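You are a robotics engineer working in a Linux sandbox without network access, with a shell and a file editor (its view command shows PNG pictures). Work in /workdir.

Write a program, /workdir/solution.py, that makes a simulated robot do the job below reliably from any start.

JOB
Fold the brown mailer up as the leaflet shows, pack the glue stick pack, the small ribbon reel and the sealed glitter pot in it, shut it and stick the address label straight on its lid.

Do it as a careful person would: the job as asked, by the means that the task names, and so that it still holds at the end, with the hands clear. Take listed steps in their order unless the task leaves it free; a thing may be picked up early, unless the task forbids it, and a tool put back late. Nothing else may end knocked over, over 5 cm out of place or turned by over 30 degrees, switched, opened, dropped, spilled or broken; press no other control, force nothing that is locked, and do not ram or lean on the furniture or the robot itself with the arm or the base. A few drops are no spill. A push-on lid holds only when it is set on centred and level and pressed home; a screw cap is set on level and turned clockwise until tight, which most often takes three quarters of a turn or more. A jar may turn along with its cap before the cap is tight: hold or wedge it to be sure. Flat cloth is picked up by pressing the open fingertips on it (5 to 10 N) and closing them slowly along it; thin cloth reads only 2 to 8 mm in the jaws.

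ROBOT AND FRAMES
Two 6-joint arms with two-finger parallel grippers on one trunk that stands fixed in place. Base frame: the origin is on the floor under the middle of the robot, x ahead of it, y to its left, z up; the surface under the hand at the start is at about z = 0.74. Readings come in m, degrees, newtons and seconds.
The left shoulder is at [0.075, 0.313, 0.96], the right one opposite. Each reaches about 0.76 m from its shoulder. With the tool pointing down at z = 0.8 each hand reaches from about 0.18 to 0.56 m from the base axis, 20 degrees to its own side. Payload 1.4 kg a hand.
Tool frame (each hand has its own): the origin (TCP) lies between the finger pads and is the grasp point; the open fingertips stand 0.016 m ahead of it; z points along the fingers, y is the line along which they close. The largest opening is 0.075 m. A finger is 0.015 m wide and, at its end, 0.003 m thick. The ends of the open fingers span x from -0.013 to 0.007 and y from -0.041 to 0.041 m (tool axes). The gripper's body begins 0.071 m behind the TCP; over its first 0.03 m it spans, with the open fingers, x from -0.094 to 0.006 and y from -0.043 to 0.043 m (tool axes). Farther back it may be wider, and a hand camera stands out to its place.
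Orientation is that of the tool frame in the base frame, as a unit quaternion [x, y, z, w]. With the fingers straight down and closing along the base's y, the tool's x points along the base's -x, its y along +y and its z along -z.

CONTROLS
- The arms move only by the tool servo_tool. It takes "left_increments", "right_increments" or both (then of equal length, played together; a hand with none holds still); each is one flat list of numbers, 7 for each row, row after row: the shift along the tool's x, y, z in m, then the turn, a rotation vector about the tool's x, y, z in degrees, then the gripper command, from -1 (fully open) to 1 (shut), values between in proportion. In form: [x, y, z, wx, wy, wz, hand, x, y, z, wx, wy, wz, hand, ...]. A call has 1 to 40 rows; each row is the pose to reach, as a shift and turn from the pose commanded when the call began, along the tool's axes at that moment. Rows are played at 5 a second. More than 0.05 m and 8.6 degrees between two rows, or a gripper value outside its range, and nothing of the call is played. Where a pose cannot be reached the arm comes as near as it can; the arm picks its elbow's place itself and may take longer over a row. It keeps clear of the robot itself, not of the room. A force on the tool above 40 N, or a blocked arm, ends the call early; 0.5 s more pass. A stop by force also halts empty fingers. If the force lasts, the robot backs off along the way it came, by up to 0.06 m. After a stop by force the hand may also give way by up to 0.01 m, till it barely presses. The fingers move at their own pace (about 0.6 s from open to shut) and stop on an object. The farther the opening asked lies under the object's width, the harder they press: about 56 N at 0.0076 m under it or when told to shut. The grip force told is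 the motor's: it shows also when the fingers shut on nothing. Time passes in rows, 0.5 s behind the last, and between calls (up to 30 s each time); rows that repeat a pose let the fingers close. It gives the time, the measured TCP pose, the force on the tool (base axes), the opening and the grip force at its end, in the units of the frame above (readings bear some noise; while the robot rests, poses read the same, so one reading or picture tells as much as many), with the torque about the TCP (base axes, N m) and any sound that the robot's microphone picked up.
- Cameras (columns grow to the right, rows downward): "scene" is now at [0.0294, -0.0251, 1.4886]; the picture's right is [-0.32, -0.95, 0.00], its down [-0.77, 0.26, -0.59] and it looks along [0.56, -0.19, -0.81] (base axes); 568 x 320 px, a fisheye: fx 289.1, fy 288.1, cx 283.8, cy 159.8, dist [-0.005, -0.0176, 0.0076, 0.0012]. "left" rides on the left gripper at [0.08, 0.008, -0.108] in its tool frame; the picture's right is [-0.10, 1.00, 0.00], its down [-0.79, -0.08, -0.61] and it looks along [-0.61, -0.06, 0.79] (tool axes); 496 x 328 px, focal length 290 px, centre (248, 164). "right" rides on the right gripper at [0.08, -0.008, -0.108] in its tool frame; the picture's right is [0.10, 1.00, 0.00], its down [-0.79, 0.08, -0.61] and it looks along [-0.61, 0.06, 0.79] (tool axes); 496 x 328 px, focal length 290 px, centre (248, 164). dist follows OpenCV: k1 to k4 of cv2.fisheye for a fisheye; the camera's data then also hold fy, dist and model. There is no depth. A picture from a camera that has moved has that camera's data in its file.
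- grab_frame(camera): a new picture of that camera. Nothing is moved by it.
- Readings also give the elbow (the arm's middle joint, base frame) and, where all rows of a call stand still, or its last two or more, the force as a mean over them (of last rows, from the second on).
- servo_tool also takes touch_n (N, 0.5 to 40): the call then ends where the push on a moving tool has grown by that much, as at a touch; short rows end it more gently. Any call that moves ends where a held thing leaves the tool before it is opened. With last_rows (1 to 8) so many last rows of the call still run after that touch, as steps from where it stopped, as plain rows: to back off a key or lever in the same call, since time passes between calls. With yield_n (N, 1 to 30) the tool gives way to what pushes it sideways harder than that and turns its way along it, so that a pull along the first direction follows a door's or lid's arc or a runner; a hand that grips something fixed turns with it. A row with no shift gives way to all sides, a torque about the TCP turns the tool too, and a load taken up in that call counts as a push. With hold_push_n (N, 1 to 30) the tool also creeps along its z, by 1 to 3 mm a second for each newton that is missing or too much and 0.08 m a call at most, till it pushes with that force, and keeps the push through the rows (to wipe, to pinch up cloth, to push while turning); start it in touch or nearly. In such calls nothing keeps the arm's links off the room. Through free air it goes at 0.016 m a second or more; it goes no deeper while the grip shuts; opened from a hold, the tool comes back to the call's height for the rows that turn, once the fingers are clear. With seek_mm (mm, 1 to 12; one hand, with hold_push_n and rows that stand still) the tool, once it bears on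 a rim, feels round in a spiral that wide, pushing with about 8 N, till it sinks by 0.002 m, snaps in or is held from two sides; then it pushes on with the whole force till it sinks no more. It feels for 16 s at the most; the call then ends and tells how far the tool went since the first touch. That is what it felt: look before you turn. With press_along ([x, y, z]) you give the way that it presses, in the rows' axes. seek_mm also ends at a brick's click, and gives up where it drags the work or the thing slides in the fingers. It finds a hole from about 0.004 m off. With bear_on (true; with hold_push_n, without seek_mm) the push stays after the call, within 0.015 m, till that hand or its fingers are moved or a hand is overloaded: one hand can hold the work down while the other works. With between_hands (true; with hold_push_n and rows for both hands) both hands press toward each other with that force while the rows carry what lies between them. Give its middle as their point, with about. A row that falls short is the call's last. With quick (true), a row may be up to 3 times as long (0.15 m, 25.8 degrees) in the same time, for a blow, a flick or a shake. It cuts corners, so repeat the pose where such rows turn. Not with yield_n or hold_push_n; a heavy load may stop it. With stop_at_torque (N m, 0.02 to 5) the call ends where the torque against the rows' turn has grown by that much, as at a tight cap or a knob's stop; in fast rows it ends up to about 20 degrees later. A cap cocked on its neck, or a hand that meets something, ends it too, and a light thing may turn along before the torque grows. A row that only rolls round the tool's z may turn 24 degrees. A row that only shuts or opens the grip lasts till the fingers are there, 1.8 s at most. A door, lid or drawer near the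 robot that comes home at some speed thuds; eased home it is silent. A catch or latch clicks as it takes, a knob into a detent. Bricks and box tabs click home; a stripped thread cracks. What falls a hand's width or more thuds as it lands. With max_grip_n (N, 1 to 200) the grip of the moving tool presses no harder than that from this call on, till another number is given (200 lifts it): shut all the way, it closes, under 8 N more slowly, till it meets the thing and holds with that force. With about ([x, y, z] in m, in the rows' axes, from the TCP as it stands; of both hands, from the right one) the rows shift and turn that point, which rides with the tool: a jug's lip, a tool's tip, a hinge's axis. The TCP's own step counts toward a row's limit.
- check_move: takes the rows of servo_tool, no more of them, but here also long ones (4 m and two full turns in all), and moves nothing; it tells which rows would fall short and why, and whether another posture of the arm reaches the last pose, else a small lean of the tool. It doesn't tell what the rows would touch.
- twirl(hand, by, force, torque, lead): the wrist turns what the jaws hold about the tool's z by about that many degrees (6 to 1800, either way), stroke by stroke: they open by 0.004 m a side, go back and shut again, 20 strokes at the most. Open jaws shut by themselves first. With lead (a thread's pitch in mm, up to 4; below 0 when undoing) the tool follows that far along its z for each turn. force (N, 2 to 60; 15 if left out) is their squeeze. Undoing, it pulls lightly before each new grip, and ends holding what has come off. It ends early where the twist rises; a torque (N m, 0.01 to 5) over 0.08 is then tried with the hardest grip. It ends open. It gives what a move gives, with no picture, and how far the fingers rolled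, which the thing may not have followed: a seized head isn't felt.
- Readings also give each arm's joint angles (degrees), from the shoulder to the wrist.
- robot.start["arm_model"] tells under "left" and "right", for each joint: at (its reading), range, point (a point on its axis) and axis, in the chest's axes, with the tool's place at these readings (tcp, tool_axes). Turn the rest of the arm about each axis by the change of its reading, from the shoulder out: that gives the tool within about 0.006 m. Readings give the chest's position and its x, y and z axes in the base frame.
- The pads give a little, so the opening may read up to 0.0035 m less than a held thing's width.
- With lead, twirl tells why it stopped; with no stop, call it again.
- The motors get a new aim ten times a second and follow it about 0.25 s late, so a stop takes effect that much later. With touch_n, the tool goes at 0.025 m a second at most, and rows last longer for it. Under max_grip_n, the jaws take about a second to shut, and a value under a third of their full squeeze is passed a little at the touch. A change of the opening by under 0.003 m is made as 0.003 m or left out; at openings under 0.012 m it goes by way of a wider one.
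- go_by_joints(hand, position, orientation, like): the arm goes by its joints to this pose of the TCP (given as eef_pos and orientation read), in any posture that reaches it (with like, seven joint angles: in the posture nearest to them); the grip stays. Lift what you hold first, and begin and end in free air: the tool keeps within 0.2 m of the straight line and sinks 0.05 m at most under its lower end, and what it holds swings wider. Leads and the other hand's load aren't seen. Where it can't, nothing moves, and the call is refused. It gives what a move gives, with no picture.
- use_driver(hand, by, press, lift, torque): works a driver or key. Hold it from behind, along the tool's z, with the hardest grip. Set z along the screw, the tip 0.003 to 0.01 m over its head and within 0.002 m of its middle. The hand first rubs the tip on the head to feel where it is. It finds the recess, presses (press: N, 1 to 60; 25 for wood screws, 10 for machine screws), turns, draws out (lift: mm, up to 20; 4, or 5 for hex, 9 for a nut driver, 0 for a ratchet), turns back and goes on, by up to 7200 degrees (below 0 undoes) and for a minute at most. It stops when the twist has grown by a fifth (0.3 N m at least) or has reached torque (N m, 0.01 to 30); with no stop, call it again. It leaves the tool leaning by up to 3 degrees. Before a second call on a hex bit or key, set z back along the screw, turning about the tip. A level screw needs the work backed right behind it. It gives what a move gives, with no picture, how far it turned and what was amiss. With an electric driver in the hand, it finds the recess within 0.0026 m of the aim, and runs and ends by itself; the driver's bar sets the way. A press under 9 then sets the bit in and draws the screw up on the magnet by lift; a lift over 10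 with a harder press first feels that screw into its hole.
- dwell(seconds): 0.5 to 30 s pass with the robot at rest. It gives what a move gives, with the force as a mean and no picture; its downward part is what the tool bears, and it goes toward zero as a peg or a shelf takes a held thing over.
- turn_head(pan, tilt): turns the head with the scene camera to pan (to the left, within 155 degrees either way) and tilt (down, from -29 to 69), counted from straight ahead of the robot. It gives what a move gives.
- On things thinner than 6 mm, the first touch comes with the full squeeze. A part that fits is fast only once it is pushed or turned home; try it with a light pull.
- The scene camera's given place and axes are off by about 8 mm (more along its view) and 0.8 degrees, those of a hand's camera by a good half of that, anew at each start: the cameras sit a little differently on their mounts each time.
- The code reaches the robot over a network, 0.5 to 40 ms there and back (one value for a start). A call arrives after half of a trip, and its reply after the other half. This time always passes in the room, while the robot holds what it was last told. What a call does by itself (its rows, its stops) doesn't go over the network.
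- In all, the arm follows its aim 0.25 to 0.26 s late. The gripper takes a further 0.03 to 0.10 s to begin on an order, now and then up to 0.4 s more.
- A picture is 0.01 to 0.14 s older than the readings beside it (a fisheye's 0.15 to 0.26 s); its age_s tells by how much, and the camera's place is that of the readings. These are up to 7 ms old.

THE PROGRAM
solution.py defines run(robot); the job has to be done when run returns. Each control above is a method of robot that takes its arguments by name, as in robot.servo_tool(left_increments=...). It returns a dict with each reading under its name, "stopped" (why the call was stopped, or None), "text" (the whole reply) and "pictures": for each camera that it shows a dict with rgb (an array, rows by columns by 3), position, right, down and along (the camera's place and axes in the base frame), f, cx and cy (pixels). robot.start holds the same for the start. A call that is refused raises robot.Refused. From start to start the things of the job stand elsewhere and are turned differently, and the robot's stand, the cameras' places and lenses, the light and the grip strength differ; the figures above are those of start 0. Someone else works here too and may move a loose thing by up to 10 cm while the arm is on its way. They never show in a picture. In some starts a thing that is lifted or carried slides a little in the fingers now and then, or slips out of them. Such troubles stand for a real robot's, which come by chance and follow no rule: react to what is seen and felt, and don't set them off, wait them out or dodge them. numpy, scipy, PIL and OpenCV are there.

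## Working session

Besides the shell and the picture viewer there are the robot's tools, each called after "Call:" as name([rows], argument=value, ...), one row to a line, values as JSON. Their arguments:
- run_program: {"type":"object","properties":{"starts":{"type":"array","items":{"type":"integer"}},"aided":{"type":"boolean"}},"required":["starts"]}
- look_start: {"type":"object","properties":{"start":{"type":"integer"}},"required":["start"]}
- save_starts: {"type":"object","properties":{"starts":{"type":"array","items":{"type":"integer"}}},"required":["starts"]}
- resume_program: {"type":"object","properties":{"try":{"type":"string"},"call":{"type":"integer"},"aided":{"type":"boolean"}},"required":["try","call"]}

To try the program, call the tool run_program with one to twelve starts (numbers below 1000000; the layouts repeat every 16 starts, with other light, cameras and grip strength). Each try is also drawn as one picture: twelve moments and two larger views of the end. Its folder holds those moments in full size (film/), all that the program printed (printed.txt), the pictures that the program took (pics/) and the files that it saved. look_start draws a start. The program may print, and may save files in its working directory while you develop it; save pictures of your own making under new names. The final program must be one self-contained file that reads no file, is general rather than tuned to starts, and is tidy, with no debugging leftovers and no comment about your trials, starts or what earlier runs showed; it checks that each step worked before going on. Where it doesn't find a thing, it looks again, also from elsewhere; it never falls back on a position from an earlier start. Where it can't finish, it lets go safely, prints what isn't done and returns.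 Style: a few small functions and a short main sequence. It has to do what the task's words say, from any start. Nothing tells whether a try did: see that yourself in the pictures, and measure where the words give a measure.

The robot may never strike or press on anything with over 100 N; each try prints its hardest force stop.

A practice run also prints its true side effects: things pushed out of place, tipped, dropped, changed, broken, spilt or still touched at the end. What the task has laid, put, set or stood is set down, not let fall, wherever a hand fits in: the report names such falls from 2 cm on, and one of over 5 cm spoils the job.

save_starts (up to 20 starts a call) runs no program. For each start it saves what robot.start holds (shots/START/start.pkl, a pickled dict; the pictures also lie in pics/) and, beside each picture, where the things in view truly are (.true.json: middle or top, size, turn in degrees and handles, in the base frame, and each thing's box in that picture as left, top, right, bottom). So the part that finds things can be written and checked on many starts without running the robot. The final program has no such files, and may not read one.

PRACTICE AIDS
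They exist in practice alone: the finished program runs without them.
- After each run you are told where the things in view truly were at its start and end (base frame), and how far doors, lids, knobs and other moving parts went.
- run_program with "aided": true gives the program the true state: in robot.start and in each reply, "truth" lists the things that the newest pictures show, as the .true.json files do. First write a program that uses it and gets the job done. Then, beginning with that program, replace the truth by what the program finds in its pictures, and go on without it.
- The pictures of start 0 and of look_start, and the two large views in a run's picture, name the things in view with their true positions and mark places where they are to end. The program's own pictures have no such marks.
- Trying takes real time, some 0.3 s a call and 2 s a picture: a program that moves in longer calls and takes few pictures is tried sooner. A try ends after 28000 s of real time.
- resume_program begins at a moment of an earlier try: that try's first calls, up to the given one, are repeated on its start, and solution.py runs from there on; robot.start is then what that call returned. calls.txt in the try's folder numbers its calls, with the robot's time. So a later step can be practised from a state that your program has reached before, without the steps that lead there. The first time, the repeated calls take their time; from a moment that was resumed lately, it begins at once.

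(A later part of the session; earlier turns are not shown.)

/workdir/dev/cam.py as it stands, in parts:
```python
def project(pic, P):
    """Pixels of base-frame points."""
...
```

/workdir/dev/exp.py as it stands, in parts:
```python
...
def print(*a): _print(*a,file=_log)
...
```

View /workdir/v/a.png

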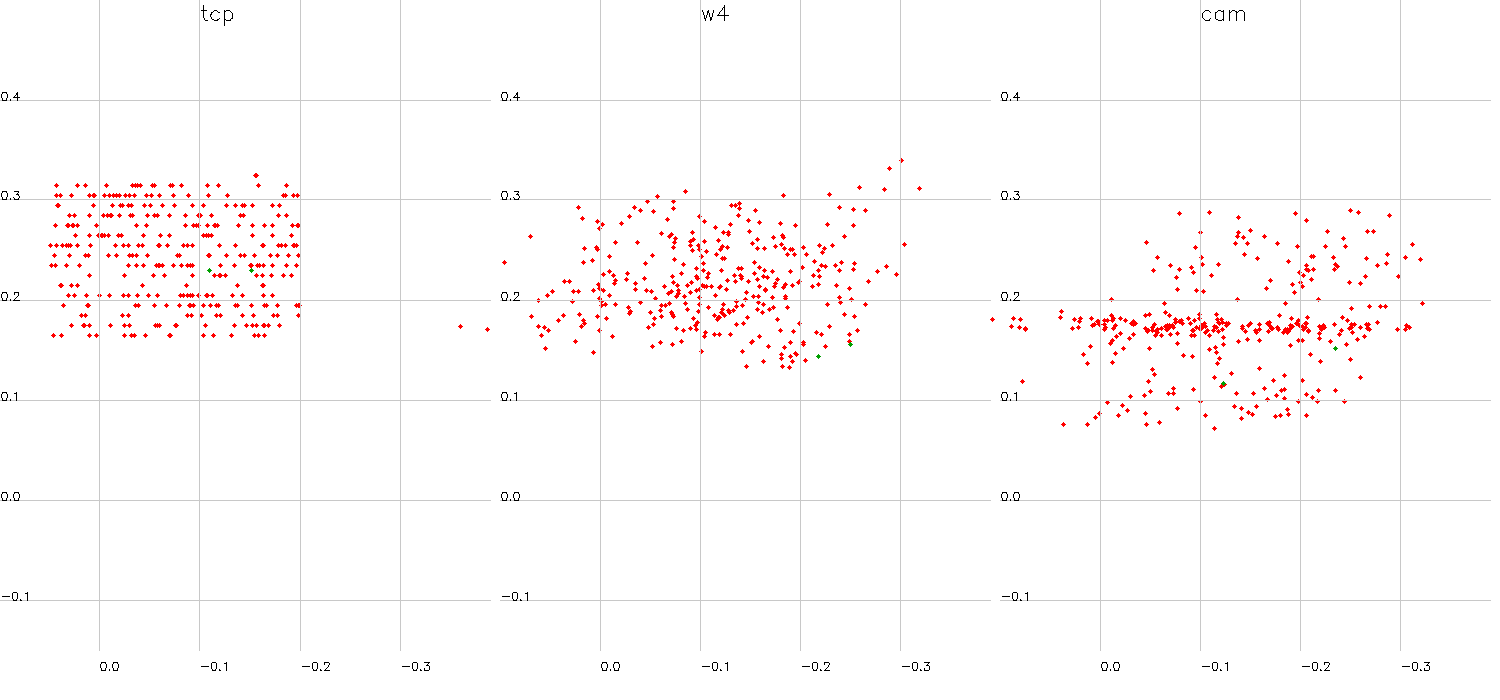

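```bash
cd /workdir; ls; ls dev runs; cat dev/core.py; cat dev/exp.py; cat dev/cam.py dev/mont.py
```

```text
dev
mk.sh
pics
runs
shots
solution.py
start0
v
dev:
base0.py
cam.py
core.py
e1.py
e10.py
e11.py
e2.py
e3.py
e4.py
e5.py
e6.py
e7.py
e8.py
e9.py
exp.py
mont.py
trunkpts.pkl

runs:
002_start1
003_start9
004_start14
005_start14
006_start14
007_start14
008_start14
009_start14
010_start14
011_start14
012_start14
013_start14
014_start9
import numpy as np, cv2
from scipy.spatial.transform import Rotation as Rot

SIDE = {'left': 1, 'right': -1}
DOWN = np.diag([-1., 1, -1])
X, Y, Z = np.eye(3)

def unit(v):
    v = np.asarray(v, float)
    return v / np.linalg.norm(v)

def turn(axis, degrees):
    return Rot.from_rotvec(unit(axis) * np.radians(degrees)).as_matrix()

def frame(z, x):
    z = unit(z)
    x = unit(np.asarray(x, float) - z * (z @ x))
    return np.column_stack([x, np.cross(z, x), z])

LIMITS = np.array([[-148, 173], [-88, 118], [2, 175], [-88, 88], [2, 178], [-118, 118]], float)

def joints(hand, p, R):
    """Joint angles for a tool pose, and the least distance to a limit in degrees."""
    s = SIDE[hand]
    wrist = p - 0.1663 * R[:, 2] - 0.044 * R[:, 0] - [0.06, 0.3 * s, 0.96]
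    swing = np.degrees(np.arctan2(wrist[1], wrist[0]))
    pitch, yaw, roll = Rot.from_matrix(turn(Z, -swing) @ R @ DOWN).as_euler('YXZ', degrees=True)
    r = np.hypot(wrist[0], wrist[1]) - 0.02 + 0.074 * np.sin(np.radians(pitch))
    h = wrist[2] + 0.074 * np.cos(np.radians(pitch))
    a, b, d = 0.264, 0.2522, np.hypot(r, h)
    if d >= a + b:
        return None, -1000 * (d - a - b) - 10
    bend = np.degrees(np.arccos(np.clip((d * d - a * a - b * b) / (2 * a * b), -1, 1)))
    upper = np.degrees(np.arctan2(r, h) - np.arccos(np.clip((d * d + a * a - b * b) / (2 * a * d), -1, 1)))
    elbow = bend + 13.76
    q = np.array([-s * swing, upper, elbow, 180 + pitch - upper - elbow, 90 + s * yaw, s * roll])
    return q, min(np.min(q - LIMITS[:, 0]), np.min(LIMITS[:, 1] - q), bend - 10)

def forward(hand, q):
    """Tool pose for joint angles, and the Jacobian of the TCP (per radian)."""
    s = SIDE[hand]
    links = [([0.06, 0.3 * s, 0.96], -s * Z, 0), ([0.02, 0, 0], Y, 0), ([0, 0, 0.264], Y, 90),
             ([0.245, 0, 0.06], Y, 90), ([0, 0, -0.074], s * X, 90), ([0, 0, 0], s * Z, 0)]
    p, R, axes, points = np.zeros(3), np.eye(3), [], []
    for (offset, axis, zero), angle in zip(links, q):
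        p = p + R @ offset
        axes.append(R @ axis)
        points.append(p)
        R = R @ turn(axis, angle - zero)
    p = p + R @ [-0.044, 0, -0.1663]
    return p, R @ DOWN, np.array([[*np.cross(a, p - o), *a] for a, o in zip(axes, points)]).T

STIFFNESS = np.array([80, 80, 80, 11, 11, 11.])

def loaded(hand, p, R, force):
    """The pose to command so that the soft arm, held at this pose, exerts this force with its fingertips."""
    q = joints(hand, p, R)[0]
    torque = forward(hand, q)[2].T @ np.r_[force, np.cross(0.016 * R[:, 2], force)]
    return forward(hand, q + np.degrees(torque / STIFFNESS))[:2]
import os, pickle, json
np.set_printoptions(precision=4, suppress=True, linewidth=200)
_log=open('log.txt','w',buffering=1)
_print=print
def print(*a): _print(*a,file=_log)
def tip(q,R): return np.asarray(q)-0.016*R[:,2]
def sind(a): return np.sin(np.radians(a))
def cosd(a): return np.cos(np.radians(a))
def short(n): return n.replace('brown mailer ','').replace('right','R').replace('left','L').replace(' wall','').replace(' ','')
def fmt(v): return '('+' '.join(f'{x:.0f}' for x in v)+')'
class Bot:
    def __init__(s, robot):
        s.r=robot; s.last=robot.start; s.T={}; s.note(robot.start); s.shots=[]; s.hist=[]
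        s.cmd={h:s.pose(h) for h in SIDE}
        s.g={h:float(np.clip(1-2*s.last[h+'_grip_width']/0.075,-1,1)) for h in SIDE}
        for h in SIDE:
            if s.g[h]<-0.95: s.g[h]=-1
            if s.g[h]>0.95: s.g[h]=1
    def note(s,r):
        s.seen=[t['name'] for t in r.get('truth',[])]
        for t in r.get('truth',[]): s.T[t['name']]=t
    def pose(s,h):
        return np.array(s.last[h+'_eef_pos']), Rot.from_quat(s.last[h+'_orientation']).as_matrix()
    def force(s,h): return np.array(s.last[h+'_contact_force'])
    def angles(s):
        m=s.T.get('brown mailer',{})
        return f"{fmt(1000*np.array(m.get('centre',[])))} {m.get('yaw')} t{m.get('tilt')} "+' '.join(f"{short(n)}={s.T[n]['now']:.0f}" for n in sorted(s.seen) if 'now' in s.T[n] and abs(s.T[n]['now'])>0.6)
    def box(s):
        t=s.T['brown mailer']; return np.array([*t['centre'][:2],0.74]), turn(Z,t['yaw'])
    def shot(s,c='scene',tag=''):
        r=s.r.grab_frame(camera=c); s.note(r)
        s.shots.append(dict(cam=c,tag=tag,pic=r['pictures'][c],truth=dict(s.T),read={k:v for k,v in s.last.items() if k not in('pictures','truth','text')}))
        pickle.dump(s.shots,open('shots.pkl','wb'))
        return r['pictures'][c]
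    def play(s,paths,step=0.04,deg=8,hold=0,tag='',quiet=False,**kw):
        """paths: hand -> list of (p,R[,g]) waypoints, all equally long"""
        rows={h:[] for h in paths}; cur={h:(*s.cmd[h],s.g[h]) for h in paths}
        for k in range(len(next(iter(paths.values())))):
            n=1; seg={}
            for h,pa in paths.items():
                w=pa[k]; p=cur[h][0] if w[0] is None else np.array(w[0],float); R=cur[h][1] if w[1] is None else w[1]; g=w[2] if len(w)>2 and w[2] is not None else cur[h][2]
                rv=Rot.from_matrix(cur[h][1].T@R).as_rotvec()
                n=max(n,int(np.ceil(np.linalg.norm(p-cur[h][0])/step-1e-6)),int(np.ceil(np.degrees(np.linalg.norm(rv))/deg-1e-6))); seg[h]=(p,R,g,rv)
            for h,(p,R,g,rv) in seg.items():
                p0,R0,g0=cur[h]
                rows[h]+=[(p0+(p-p0)*i/n,R0@Rot.from_rotvec(rv*i/n).as_matrix(),g0+(g-g0)*i/n) for i in range(1,n+1)]
                cur[h]=(p,R,g)
        for h in rows:
            rows[h]+=[rows[h][-1]]*hold
            m=min(joints(h,p,R)[1] for p,R,g in rows[h])
            if m<0: print('!! margin',h,round(m,1))
        N=len(next(iter(rows.values())))
        for i in range(0,N,40):
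            a={}
            for h in rows:
                p0,R0=s.cmd[h]
                a[h+'_increments']=[float(v) for p,R,g in rows[h][i:i+40] for v in (*(R0.T@(p-p0)),*Rot.from_matrix(R0.T@R).as_rotvec(degrees=True),g)]
            s.last=s.r.servo_tool(**a,**kw); s.note(s.last)
            for h in rows:
                e=rows[h][i:i+40][-1]; s.cmd[h]=e[:2]; s.g[h]=e[2]
            s.hist.append(dict(cmd=dict(s.cmd),kw=kw,tag=tag,read={k:v for k,v in s.last.items() if k not in('pictures','truth','text')})); pickle.dump(s.hist,open('hist.pkl','wb'))
            extra=[l for l in s.last['text'].split('\n') if not l.startswith(('left_','right_','time_s','chest','head','left joints','right joints'))]
            if extra: print('   >>',' | '.join(extra)[:400])
            short_=s.last['stopped'] or 'out of reach' in s.last['text']
            if short_ or 'hold_push_n' in kw:
                for h in rows: s.cmd[h]=s.pose(h)
                if short_: break
        if not quiet: s.show(tag,paths)
        return s.last
    def show(s,tag,hands=SIDE):
        o=f"[{tag}]"; oo,B=s.box() if 'brown mailer' in s.T else (np.zeros(3),np.eye(3))
        for h in hands:
            q,Q=s.pose(h); p,R=s.cmd[h]
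            o+=f" {h[0]}: {fmt(B.T@(q+0.016*Q[:,2]-oo)*1000)} e{fmt(B.T@(q-p)*1000)} F{fmt(B.T@s.force(h))}"
        print(o,'|',s.angles())
    def move(s,h,p,R=None,g=None,**kw): return s.play({h:[(p,R,g)]},**kw)
    def check(s,h,poses):
        p0,R0=s.cmd[h]
        r=s.r.check_move(**{h+'_increments':[float(v) for p,R in poses for v in (*(R0.T@(p-p0)),*Rot.from_matrix(R0.T@R).as_rotvec(degrees=True),s.g[h])]})
        return r
    def wait(s,t=0.5,tag='dwell'):
        s.last=s.r.dwell(seconds=t); s.note(s.last); s.show(tag,[])

def project(pic, P):
    """Pixels of base-frame points."""
    d = (np.asarray(P, float) - pic['position']) @ np.array([pic['right'], pic['down'], pic['along']]).T
    if pic.get('model') != 'fisheye':
        return d[..., :2] / np.maximum(d[..., 2:], 1e-3) * pic['f'] + [pic['cx'], pic['cy']]
    r = np.hypot(d[..., 0], d[..., 1]) + 1e-9
    a = np.arctan2(r, d[..., 2])
    a = a * (1 + sum(k * a ** (2 * i + 2) for i, k in enumerate(pic['dist'])))
    return d[..., :2] * (a / r)[..., None] * [pic['f'], pic['fy']] + [pic['cx'], pic['cy']]
import sys,cv2,numpy as np,glob
# usage: mont.py run cols scale [patterns...]
run=sorted(glob.glob(f'/workdir/runs/{sys.argv[1]}*'))[-1]; cols=int(sys.argv[2]); sc=float(sys.argv[3])
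fs=[]
for p in sys.argv[4:] or ['']: fs+=sorted(f for f in glob.glob(f'{run}/pics/*{p}*.png') if p or '/000_' not in f)
ims=[]
for f in fs:
    im=cv2.imread(f)
    if 'scene' in f: im=im[:,110:458] 
    else: im=im[::-1,::-1]
    im=np.clip(255*(im/255.)**0.7,0,255).astype(np.uint8)
    im=cv2.resize(im,None,fx=sc,fy=sc,interpolation=cv2.INTER_CUBIC)
    cv2.putText(im,f.split('/')[-1][:-4],(3,14),0,0.5,(0,255,255),1); ims.append(im)
H=max(i.shape[0] for i in ims)
rows=[np.hstack([np.pad(i,((0,H-i.shape[0]),(0,2),(0,0))) for i in ims[k:k+cols]]) for k in range(0,len(ims),cols)]
W=max(r.shape[1] for r in rows)
cv2.imwrite('/workdir/v/a.png',np.vstack([np.pad(r,((0,2),(0,W-r.shape[1]),(0,0))) for r in rows])); print(len(ims),[f.split('/')[-1][:-4] for f in fs])
```

View /workdir/start0/pics/000_scene.png

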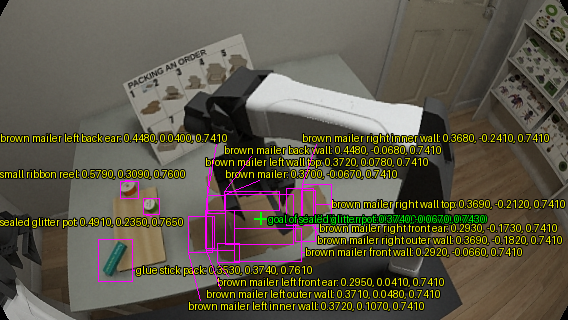

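```bash
cd /workdir; ls runs/*/pics | head -150; ls v; cat shots/14/pics/*.true.json | head -c 6000; ls shots/14 shots/14/pics
```

```text
runs/002_start1/pics:
000_left.json
000_left.png
000_right.json
000_right.png
000_scene.json
000_scene.png

runs/003_start9/pics:
000_left.json
000_left.png
000_right.json
000_right.png
000_scene.json
000_scene.png
003_scene.json
003_scene.png
005_right.json
005_right.png
007_right.json
007_right.png
009_right.json
009_right.png
012_right.json
012_right.png
014_right.json
014_right.png
015_scene.json
015_scene.png

runs/004_start14/pics:
000_left.json
000_left.png
000_right.json
000_right.png
000_scene.json
000_scene.png
003_scene.json
003_scene.png
004_left.json
004_left.png
006_scene.json
006_scene.png
007_right.json
007_right.png
009_scene.json
009_scene.png
010_right.json
010_right.png
012_scene.json
012_scene.png
013_right.json
013_right.png

runs/005_start14/pics:
000_left.json
000_left.png
000_right.json
000_right.png
000_scene.json
000_scene.png
002_scene.json
002_scene.png
004_left.json
004_left.png
005_right.json
005_right.png
016_left.json
016_left.png
018_right.json
018_right.png
025_right.json
025_right.png
032_right.json
032_right.png
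036_right.json
036_right.png
041_right.json
041_right.png
044_right.json
044_right.png
045_scene.json
045_scene.png

runs/006_start14/pics:
000_left.json
000_left.png
000_right.json
000_right.png
000_scene.json
000_scene.png
002_scene.json
002_scene.png
008_right.json
008_right.png
012_right.json
012_right.png
019_right.json
019_right.png
023_right.json
023_right.png
028_right.json
028_right.png
031_right.json
031_right.png
037_right.json
037_right.png
038_scene.json
038_scene.png
040_right.json
040_right.png
045_scene.json
045_scene.png

runs/007_start14/pics:
000_left.json
000_left.png
000_right.json
000_right.png
000_scene.json
000_scene.png
002_scene.json
002_scene.png
010_right.json
010_right.png
017_right.json
017_right.png
020_right.json
020_right.png
025_right.json
025_right.png
028_right.json
028_right.png
033_right.json
033_right.png
034_scene.json
034_scene.png
036_right.json
036_right.png
041_scene.json
041_scene.png

runs/008_start14/pics:
000_left.json
000_left.png
000_right.json
000_right.png
000_scene.json
000_scene.png
002_scene.json
a.png
m0.png
m1.png
{"time_s": 0.0, "things": [{"name": "brown mailer", "centre": [0.38, -0.017, 0.741], "size": [0.176, 0.103, 0.003], "yaw": -87.0, "tilt": 0, "foot_top_z": [0.74, 0.743], "box": [0, 36, 138, 135]}, {"name": "glue stick pack", "centre": [0.333, 0.278, 0.761], "size": [0.104, 0.028, 0.018], "yaw": 171.0, "tilt": 0, "foot_top_z": [0.752, 0.77], "box": [262, 0, 292, 69]}, {"name": "brown mailer inside", "top": [0.384, -0.017, 0.743], "size": [0.132, 0.076], "yaw": -87.0}, {"name": "small ribbon reel", "centre": [0.367, 0.35, 0.764], "size": [0.054, 0.054, 0.024], "yaw": -15.0, "tilt": 0, "foot_top_z": [0.752, 0.776], "box": [315, 16, 366, 69]}, {"name": "sealed glitter pot", "centre": [0.476, 0.353, 0.765], "size":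 [0.04, 0.04, 0.026], "yaw": -123.0, "tilt": 0, "foot_top_z": [0.752, 0.778], "box": [325, 106, 354, 136]}, {"name": "address label", "centre": [0.352, -0.329, 0.815], "size": [0.05, 0.075, 0.0], "yaw": -85.0, "tilt": 0, "foot_top_z": [0.815, 0.816]}, {"name": "brown mailer right front ear", "centre": [0.31, -0.128, 0.741], "handles": [[0.314, -0.145, 0.741]], "moves": "turns", "axis": [-1.0, -0.06, 0.0], "pivot": [0.306, -0.106, 0.741], "now": -0.0, "shut_open": [90.0, 0.0]}, {"name": "brown mailer front wall", "centre": [0.302, -0.022, 0.741], "moves": "turns", "axis": [-0.06, 1.0, 0.0], "pivot": [0.328, -0.02, 0.741], "now": 0.0, "shut_open": [90.0, 0.0], "box": [0, 0, 100, 60]}, {"name": "brown mailer right outer wall", "centre": [0.387, -0.132, 0.741], "moves": "turns", "axis": [-1.0, -0.06, 0.0], "pivot": [0.385, -0.105, 0.741], "now": -0.0, "shut_open": [90.0, 0.0], "box": [0, 104, 25, 141]}, {"name": "brown mailer right wall top", "centre": [0.388, -0.162, 0.741], "moves": "turns", "axis": [-1.0, -0.06, 0.0], "pivot": [0.388, -0.158, 0.741], "now": -0.0, "shut_open": [90.0, 0.0]}, {"name": "brown mailer right inner wall", "centre": [0.39, -0.191, 0.741], "handles": [[0.391, -0.209, 0.741]], "moves": "turns", "axis": [-1.0, -0.06, 0.0], "pivot": [0.388, -0.165, 0.741], "now": -0.0, "shut_open": [90.0, 0.0]}, {"name": "brown mailer right back ear", "centre": [0.463, -0.12, 0.741], "handles": [[0.46, -0.137, 0.741]], "moves": "turns", "axis": [-1.0, -0.06, 0.0], "pivot": [0.463, -0.097, 0.741], "now": 0.0, "shut_open": [90.0, 0.0], "box": [2, 136, 48, 163]}, {"name": "brown mailer back wall", "centre": [0.458, -0.012, 0.741], "moves": "turns", "axis": [0.06, -1.0, 0.0], "pivot": [0.431, -0.014, 0.741], "now": -0.0, "shut_open": [90.0, 0.0], "box": [27, 112, 146, 162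]}, {"name": "brown mailer left front ear", "centre": [0.297, 0.086, 0.741], "handles": [[0.3, 0.103, 0.741]], "moves": "turns", "axis": [1.0, 0.06, 0.0], "pivot": [0.296, 0.063, 0.741], "now": -0.0, "shut_open": [90.0, 0.0], "box": [82, 0, 134, 35]}, {"name": "brown mailer left outer wall", "centre": [0.373, 0.098, 0.741], "moves": "turns", "axis": [1.0, 0.06, 0.0], "pivot": [0.375, 0.071, 0.741], "now": -0.0, "shut_open": [90.0, 0.0], "box": [102, 26, 175, 112]}, {"name": "brown mailer left inner wall", "centre": [0.37, 0.157, 0.741], "handles": [[0.369, 0.175, 0.741]], "moves": "turns", "axis": [1.0, 0.06, 0.0], "pivot": [0.371, 0.131, 0.741], "now": -0.0, "shut_open": [90.0, 0.0], "box": [150, 21, 213, 102]}]}{"time_s": 0.0, "things": [{"name": "brown mailer", "centre": [0.38, -0.017, 0.741], "size": [0.176, 0.103, 0.003], "yaw": -87.0, "tilt": 0, "foot_top_z": [0.74, 0.743], "box": [231, 44, 401, 131]}, {"name": "glue stick pack", "centre": [0.333, 0.278, 0.761], "size": [0.104, 0.028, 0.018], "yaw": 171.0, "tilt": 0, "foot_top_z": [0.752, 0.77]}, {"name": "brown mailer inside", "top": [0.384, -0.017, 0.743], "size": [0.132, 0.076], "yaw": -87.0}, {"name": "small ribbon reel", "centre": [0.367, 0.35, 0.764], "size": [0.054, 0.054, 0.024], "yaw": -15.0, "tilt": 0, "foot_top_z": [0.752, 0.776]}, {"name": "sealed glitter pot", "centre": [0.476, 0.353, 0.765], "size": [0.04, 0.04, 0.026], "yaw": -123.0, "tilt": 0, "foot_top_z": [0.752, 0.778]}, {"name": "address label", "centre": [0.352, -0.329, 0.815], "size": [0.05, 0.075, 0.0], "yaw": -85.0, "tilt": 0, "foot_top_z": [0.815, 0.816], "box": [0, 68, 29, 118]}, {"name": "brown mailer right front ear", "centre": [0.31, -0.128, 0.741], "handles": [[0.314, -0.145, 0.741]], "moves": "turns", "axis": [-1.0, -0.06, 0.0], "pivot":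 [0.306, -0.106, 0.741], "now": -0.0, "shut_open": [90.0, 0.0], "box": [184, 0, 234, 44]}, {"name": "brown mailer front wall", "centre": [0.302, -0.022, 0.741], "moves": "turns", "axis": [-0.06, 1.0, 0.0], "pivot": [0.328, -0.02, 0.741], "now": 0.0, "shut_open": [90.0, 0.0], "box": [232, 0, 411, 47]}, {"name": "brown mailer right outer wall", "centre": [0.387, -0.132, 0.741], "moves": "turns", "axis": [-1.0, -0.06, 0.0], "pivot": [0.385, -0.105, 0.741], "now": -0.0, "shut_open": [90.0, 0.0], "box": [180, 45, 236, 131]}, {"name": "brown mailer right wall top", "centre": [0.388, -0.162, 0.741], "moves": "turns", "axis": [-1.0, -0.06, 0.0], "pivot": [0.388, -0.158, 0.741], "now": -0.0, "shut_open": [90.0, 0.0], "box": [176, 50, 194, 128]}, {"name": "brown mailer right inner wall", "centre": [0.39, -0.191, 0.741], "handles": [[0.391, -0.209, 0.741]], "moves": "turns", "axis": [-1.0, -0.06, 0.0], "pivot": [0.388, -0.165, 0.741], "now": -0.0, "shut_open": [90.0, 0.0], "box": [130, 50, 189, 128]}, {"name": "brown mailer right back ear", "centre": [0.463, -0.12, 0.741], "handles": [[0.46, -0.137, 0.741]], "moves": "turns", "axis": [-1.0, -0.06, 0.0], "pivot": [0.463, -0.097, 0.741], "now": 0.0, "shut_open": [90.0, 0.0], "box": [202, 131, 240, 161]}, {"name": "brown mailer back wall", "centre": [0.458, -0.012, 0.741], "moves": "turns", "axis": [0.06, -1.0, 0.0], "pivot": [0.431, -0.014, 0.741], "now": -0.0, "shut_open": [90.0, 0.0], "box": [237, 130, 373, 163]}, {"name": "brown mailer left front ear", "centre": [0.297, 0.086, 0.741], "handles": [[0.3, 0.103, 0.741]], "moves": "turns", "axis": [1.0, 0.06, 0.0], "pivot": [0.296, 0.063, 0.741], "now": -0.0, "sshots/14:
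pics
start.pkl

shots/14/pics:
000_left.json
000_left.png
000_left.true.json
000_right.json
000_right.png
000_right.true.json
000_scene.json
000_scene.png
000_scene.true.json
```

```bash
cd /workdir; python3 dev/mont.py 003 2 1.4 003_scene 005_right 007_right 009_right 012_right 014_right
```

```text
6 ['003_scene', '005_right', '007_right', '009_right', '012_right', '014_right']
```

View /workdir/v/a.png

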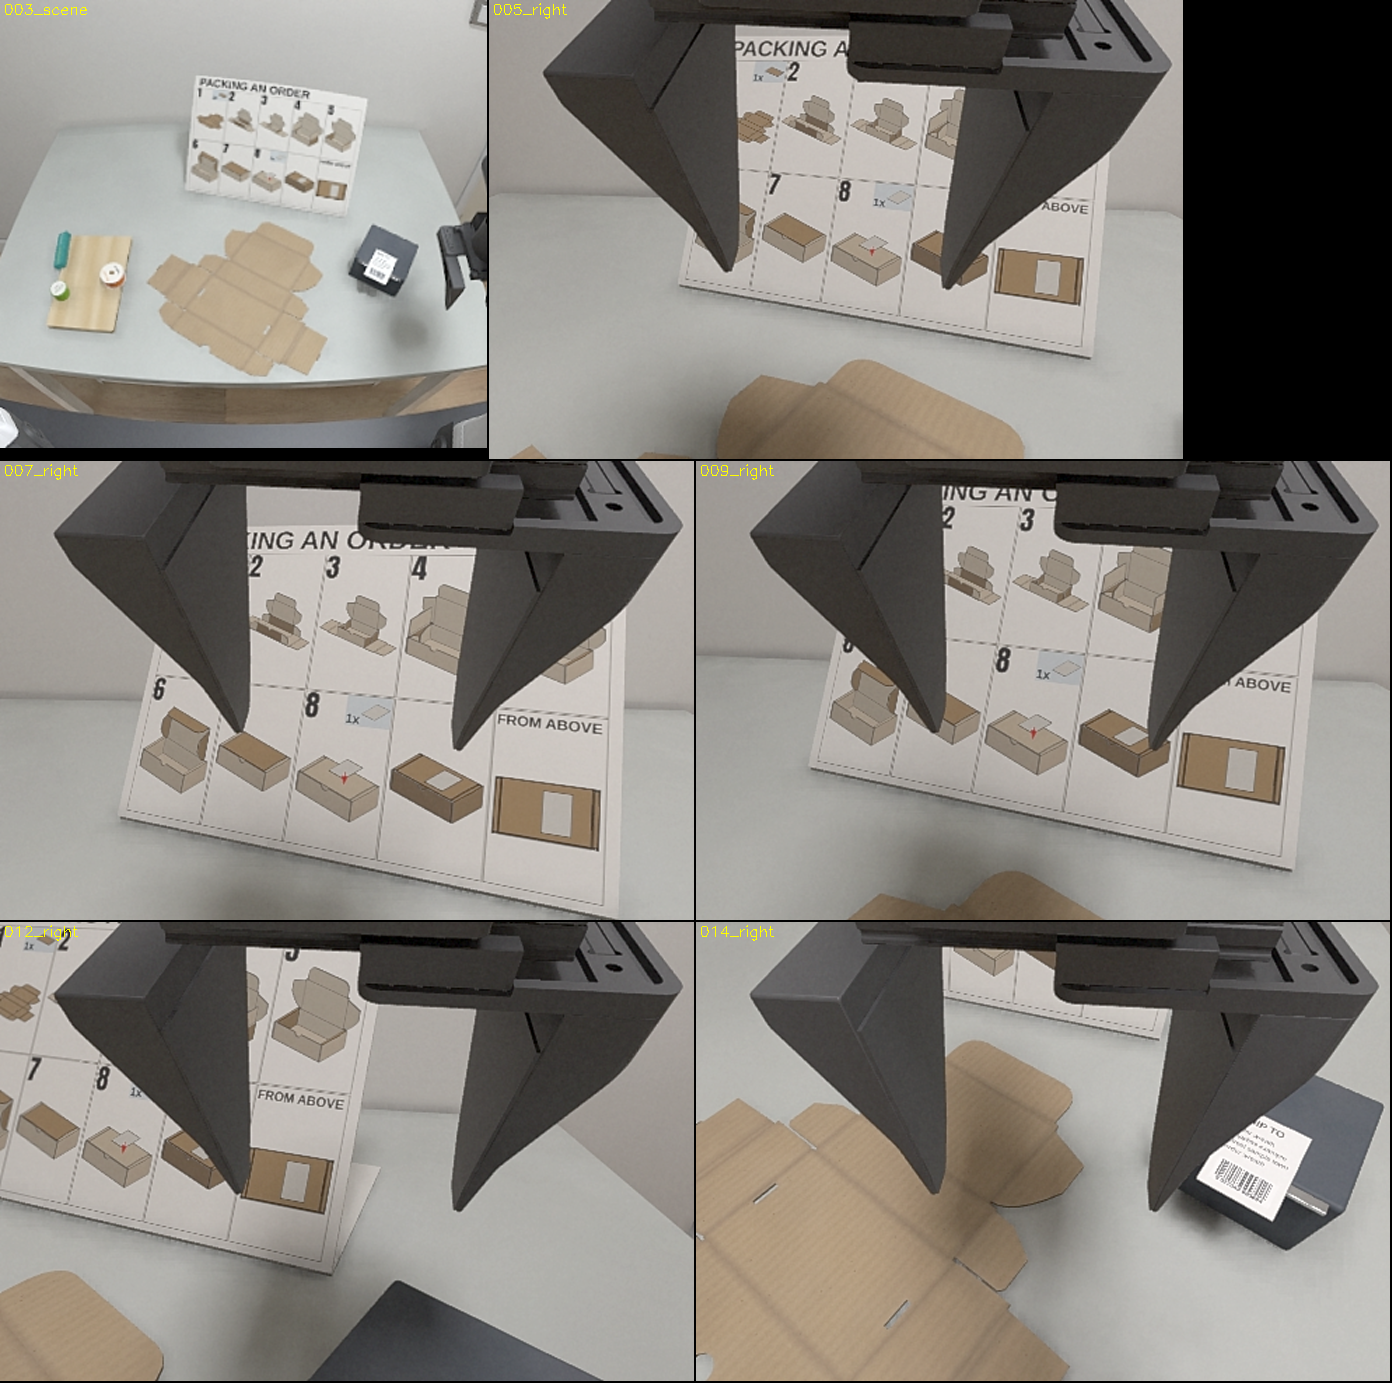

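```bash
cd /workdir; cat > dev/edges.py <<'EOF'
import pickle,json,sys
exec(open('/workdir/dev/core.py').read()); exec(open('/workdir/dev/cam.py').read())
tiles=[]
for s in range(16):
    st=pickle.load(open(f'shots/{s}/start.pkl','rb')); pic=st['pictures']['scene']
    T={t['name']:t for t in json.load(open(f'shots/{s}/pics/000_scene.true.json'))['things']}
    xs=np.arange(0.80,0.05,-0.003); ys=np.arange(0.62,-0.62,-0.003)
    P=np.stack([*np.meshgrid(xs,ys,indexing='ij'),np.full((len(xs),len(ys)),0.74)],-1)
    px=project(pic,P).astype(np.float32)
    im=cv2.remap(pic['rgb'][...,::-1].copy(),px[...,0],px[...,1],cv2.INTER_LINEAR)
    im=np.clip(255*(im/255.)**0.7,0,255).astype(np.uint8)
    for x in (0.15,0.2,0.25,0.3):
        r=int((0.8-x)/0.003); im[r,::6]=(0,0,255)
    m=T['brown mailer']; cv2.putText(im,f"{s} {m['centre'][:2]} {m['yaw']}",(3,14),0,0.5,(0,255,255),1)
    tiles.append(im)
cv2.imwrite('v/a.png',np.vstack([np.hstack(tiles[i:i+4]) for i in range(0,16,4)]))
EOF
python3 dev/edges.py; cat dev/e11.py; python3 -c "
import pickle;d=pickle.load(open('/workdir/dev/trunkpts.pkl','rb'));print(type(d),len(d),[len(x) for x in d])"
```

```text
def run(robot):
    b=Bot(robot); rng=np.random.default_rng(0); out=[]
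    b.play({'right':[([0.33,-0.15,0.9],DOWN,1)],'left':[([0.3,0.45,0.95],DOWN,1)]})
    while len(out)<350:
        t=rng.uniform(0,55); az=rng.uniform(-30,130); z=np.array([sind(t)*cosd(az),sind(t)*sind(az),-cosd(t)])
        a=rng.uniform(120,300); R=frame(z,[cosd(a),sind(a),0])
        y=rng.uniform(-0.2,0.05); h=rng.uniform(0.73,0.8)
        xs=np.arange(0.33,0.03,-0.01)
        ok=np.cumprod([joints('right',np.array([x,y,h]),R)[1]>2 for x in xs]).astype(bool)
        if ok.sum()<10: continue
        xs=xs[ok]
        r=b.check('right',[(np.array([x,y,h]),R) for x in xs])
        out.append((y,h,R,xs,r['text']))
    pickle.dump(out,open('trunk.pkl','wb'))
    out=[]
    b.play({'right':[([0.33,-0.2,0.9],DOWN,1)],'left':[([0.33,0.2,0.9],DOWN,1)]})
    while len(out)<450:
        Rs={}
        for h,s in SIDE.items():
            t=rng.uniform(0,45); az=rng.uniform(-30,150); z=np.array([sind(t)*cosd(az),-s*sind(t)*sind(az),-cosd(t)])
            a=rng.uniform(110,320); Rs[h]=frame(z,[cosd(a),-s*sind(a),0])
        c={h:np.array([rng.uniform(0.27,0.38),0,rng.uniform(0.76,0.82)]) for h in SIDE}
        ds=np.arange(0.14,-0.03,-0.005)
        if min(joints(h,c[h]+SIDE[h]*d*Y,Rs[h])[1] for h in SIDE for d in ds[::4])<4: continue
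        a={}; g={h:float(rng.choice([-1,1])) for h in SIDE}
        for h in SIDE:
            p0,R0=b.cmd[h]
            a[h+'_increments']=[float(v) for d in ds for v in (*(R0.T@(c[h]+SIDE[h]*d*Y-p0)),*Rot.from_matrix(R0.T@Rs[h]).as_rotvec(degrees=True),g[h])]
        try: out.append((c,Rs,g,ds,robot.check_move(**a)['text']))
        except robot.Refused as e: print(e); break
    pickle.dump(out,open('arms.pkl','wb'))
<class 'tuple'> 2 [348, 2]
```

View /workdir/v/a.png

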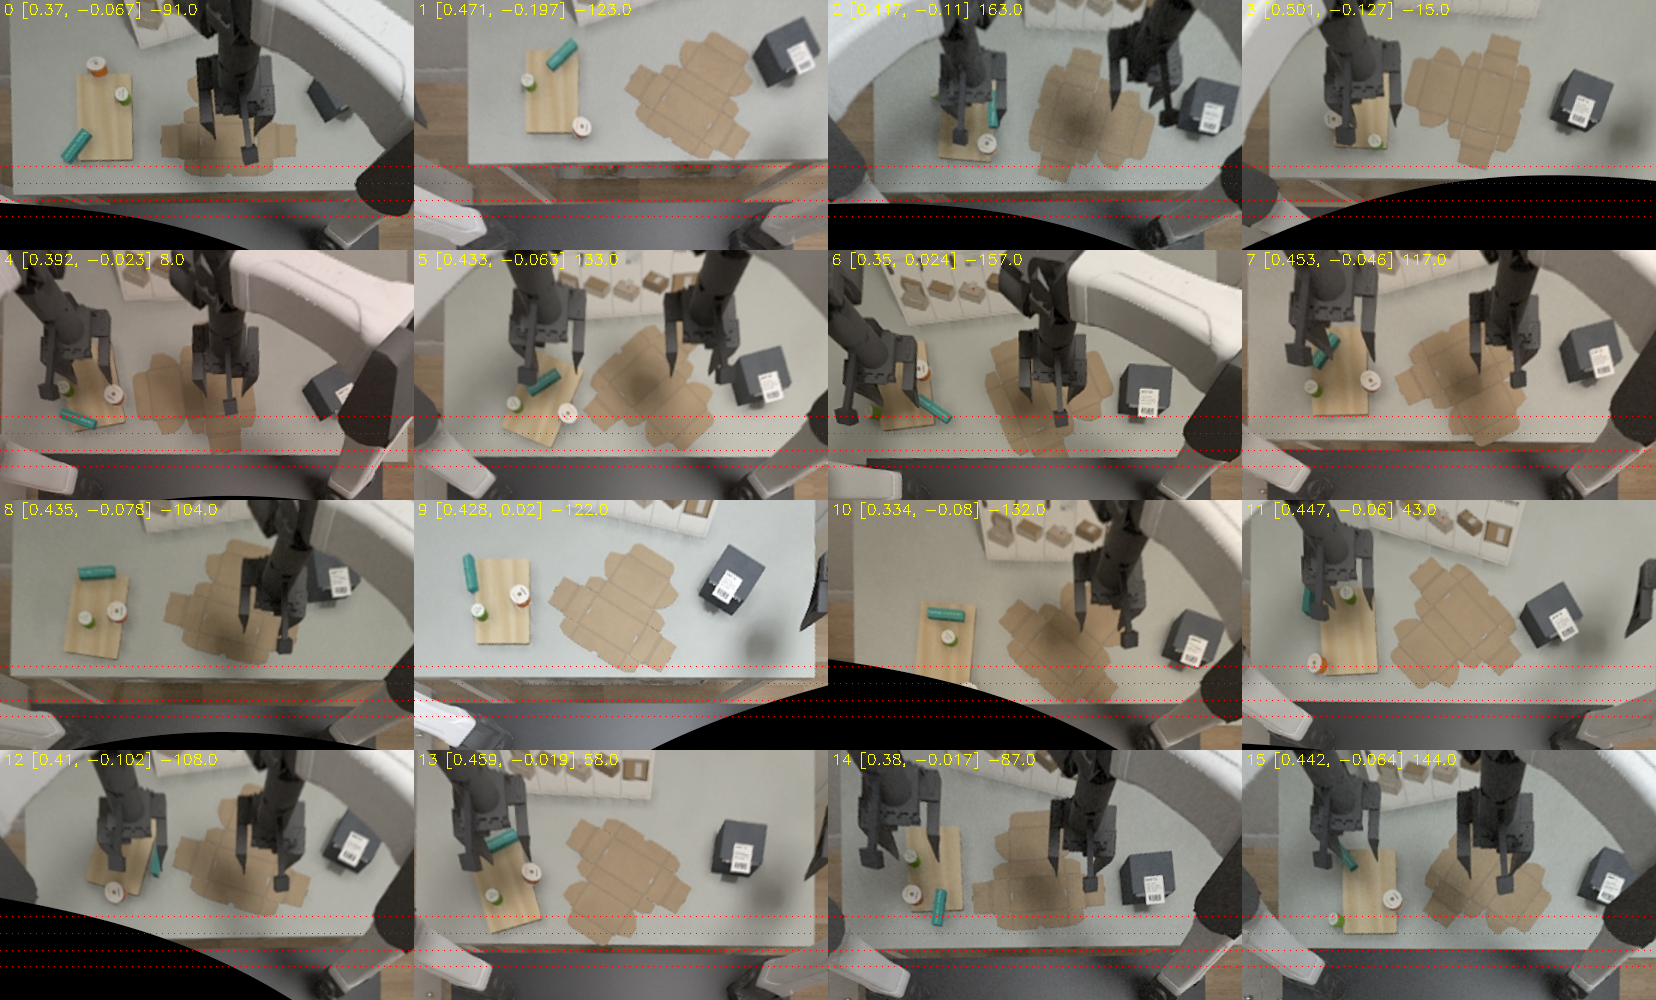

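```bash
cd /workdir; cat > dev/fit_trunk.py <<'EOF'
import pickle
exec(open('/workdir/dev/core.py').read())
np.set_printoptions(precision=3,suppress=True,linewidth=200)
D,F=pickle.load(open('dev/trunkpts.pkl','rb'))
raw=pickle.load(open('runs/014_start9/trunk.pkl','rb'))
print(raw[0][-1][:600]); print(raw[5][-1][:600])
from collections import Counter
import re
print(Counter(re.sub(r'[-\d.]+','N',l)[:150] for r in raw for l in r[-1].split('\n')).most_common(8))
import matplotlib; matplotlib.use('Agg'); import matplotlib.pyplot as plt
fig,ax=plt.subplots(2,4,figsize=(18,9))
pts={'tcp':[0,0,0],'cam':[0.09,0,-0.12],'bodyback':[-0.09,0,-0.085],'wrist':[-0.044,0,-0.166]}
for k,(n,o) in enumerate(pts.items()):
    P=np.array([p+R@o for p,R in D])
    ax[0,k].scatter(P[:,0],P[:,1],c=P[:,2],s=8); ax[0,k].set_title(n+' xy'); ax[1,k].scatter(P[:,0],P[:,2],c=P[:,1],s=8); ax[0,k].grid(); ax[1,k].grid()
plt.savefig('v/a.png',dpi=80)
EOF
python3 dev/fit_trunk.py
```

```text
right hand would fall short: row 12, 13, 14, 15 (row 12: the arm would meet the robot's body; short by 0.004 m and 0.0 degrees; no clear posture reaches the last pose from here; it does with the tool turned by [4.0, 19.0, 23.0] degrees about the base axes)
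right hand would fall short: row 4, 5, 6, 7, 8, 9, 10, 11, 12, 13, 14, 15, 16, 17, 18, 19 (row 4: the arm would meet the robot's body; short by 0.01 m and 0.0 degrees; no clear posture reaches the last pose from here)
[("right hand would fall short: row N, N, N, N, N, N, N, N, N, N, N, N, N, N, N, N, N, N, N, N, N, N, N (row N: the arm would meet the robot's body; shor", 25), ("right hand would fall short: row N, N, N, N, N, N, N, N, N, N, N, N, N, N, N, N, N, N, N, N, N (row N: the arm would meet the robot's body; short by N", 24), ("right hand would fall short: row N, N, N, N, N, N, N, N, N, N, N, N, N, N, N, N, N, N (row N: the arm would meet the robot's body; short by N m and N ", 23), ("right hand would fall short: row N, N, N, N, N, N, N, N, N, N, N, N, N, N, N, N, N, N, N, N, N, N (row N: the arm would meet the robot's body; short b", 20), ("right hand would fall short: row N, N, N, N, N, N, N, N, N, N, N, N, N, N, N (row N: the arm would meet the robot's body; short by N m and N degrees; ", 20), ("right hand would fall short: row N, N, N, N, N, N, N, N, N, N, N, N, N, N, N, N, N, N, N, N, N, N, N, N (row N: the arm would meet the robot's body; s", 19), ("right hand would fall short: row N, N, N, N, N, N, N, N, N, N, N, N, N, N, N, N, N, N, N, N, N, N, N, N, N (row N: the arm would meet the robot's body", 19), ("right hand would fall short: row N, N, N, N, N, N, N, N, N, N, N, N, N, N, N, N, N, N, N, N, N, N, N, N, N, N (row N: the arm would meet the robot's b", 19)]Traceback (most recent call last):
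  File "/workdir/dev/fit_trunk.py", line 10, in <module>
    import matplotlib; matplotlib.use('Agg'); import matplotlib.pyplot as plt
    ^^^^^^^^^^^^^^^^^
ModuleNotFoundError: No module named 'matplotlib'
```

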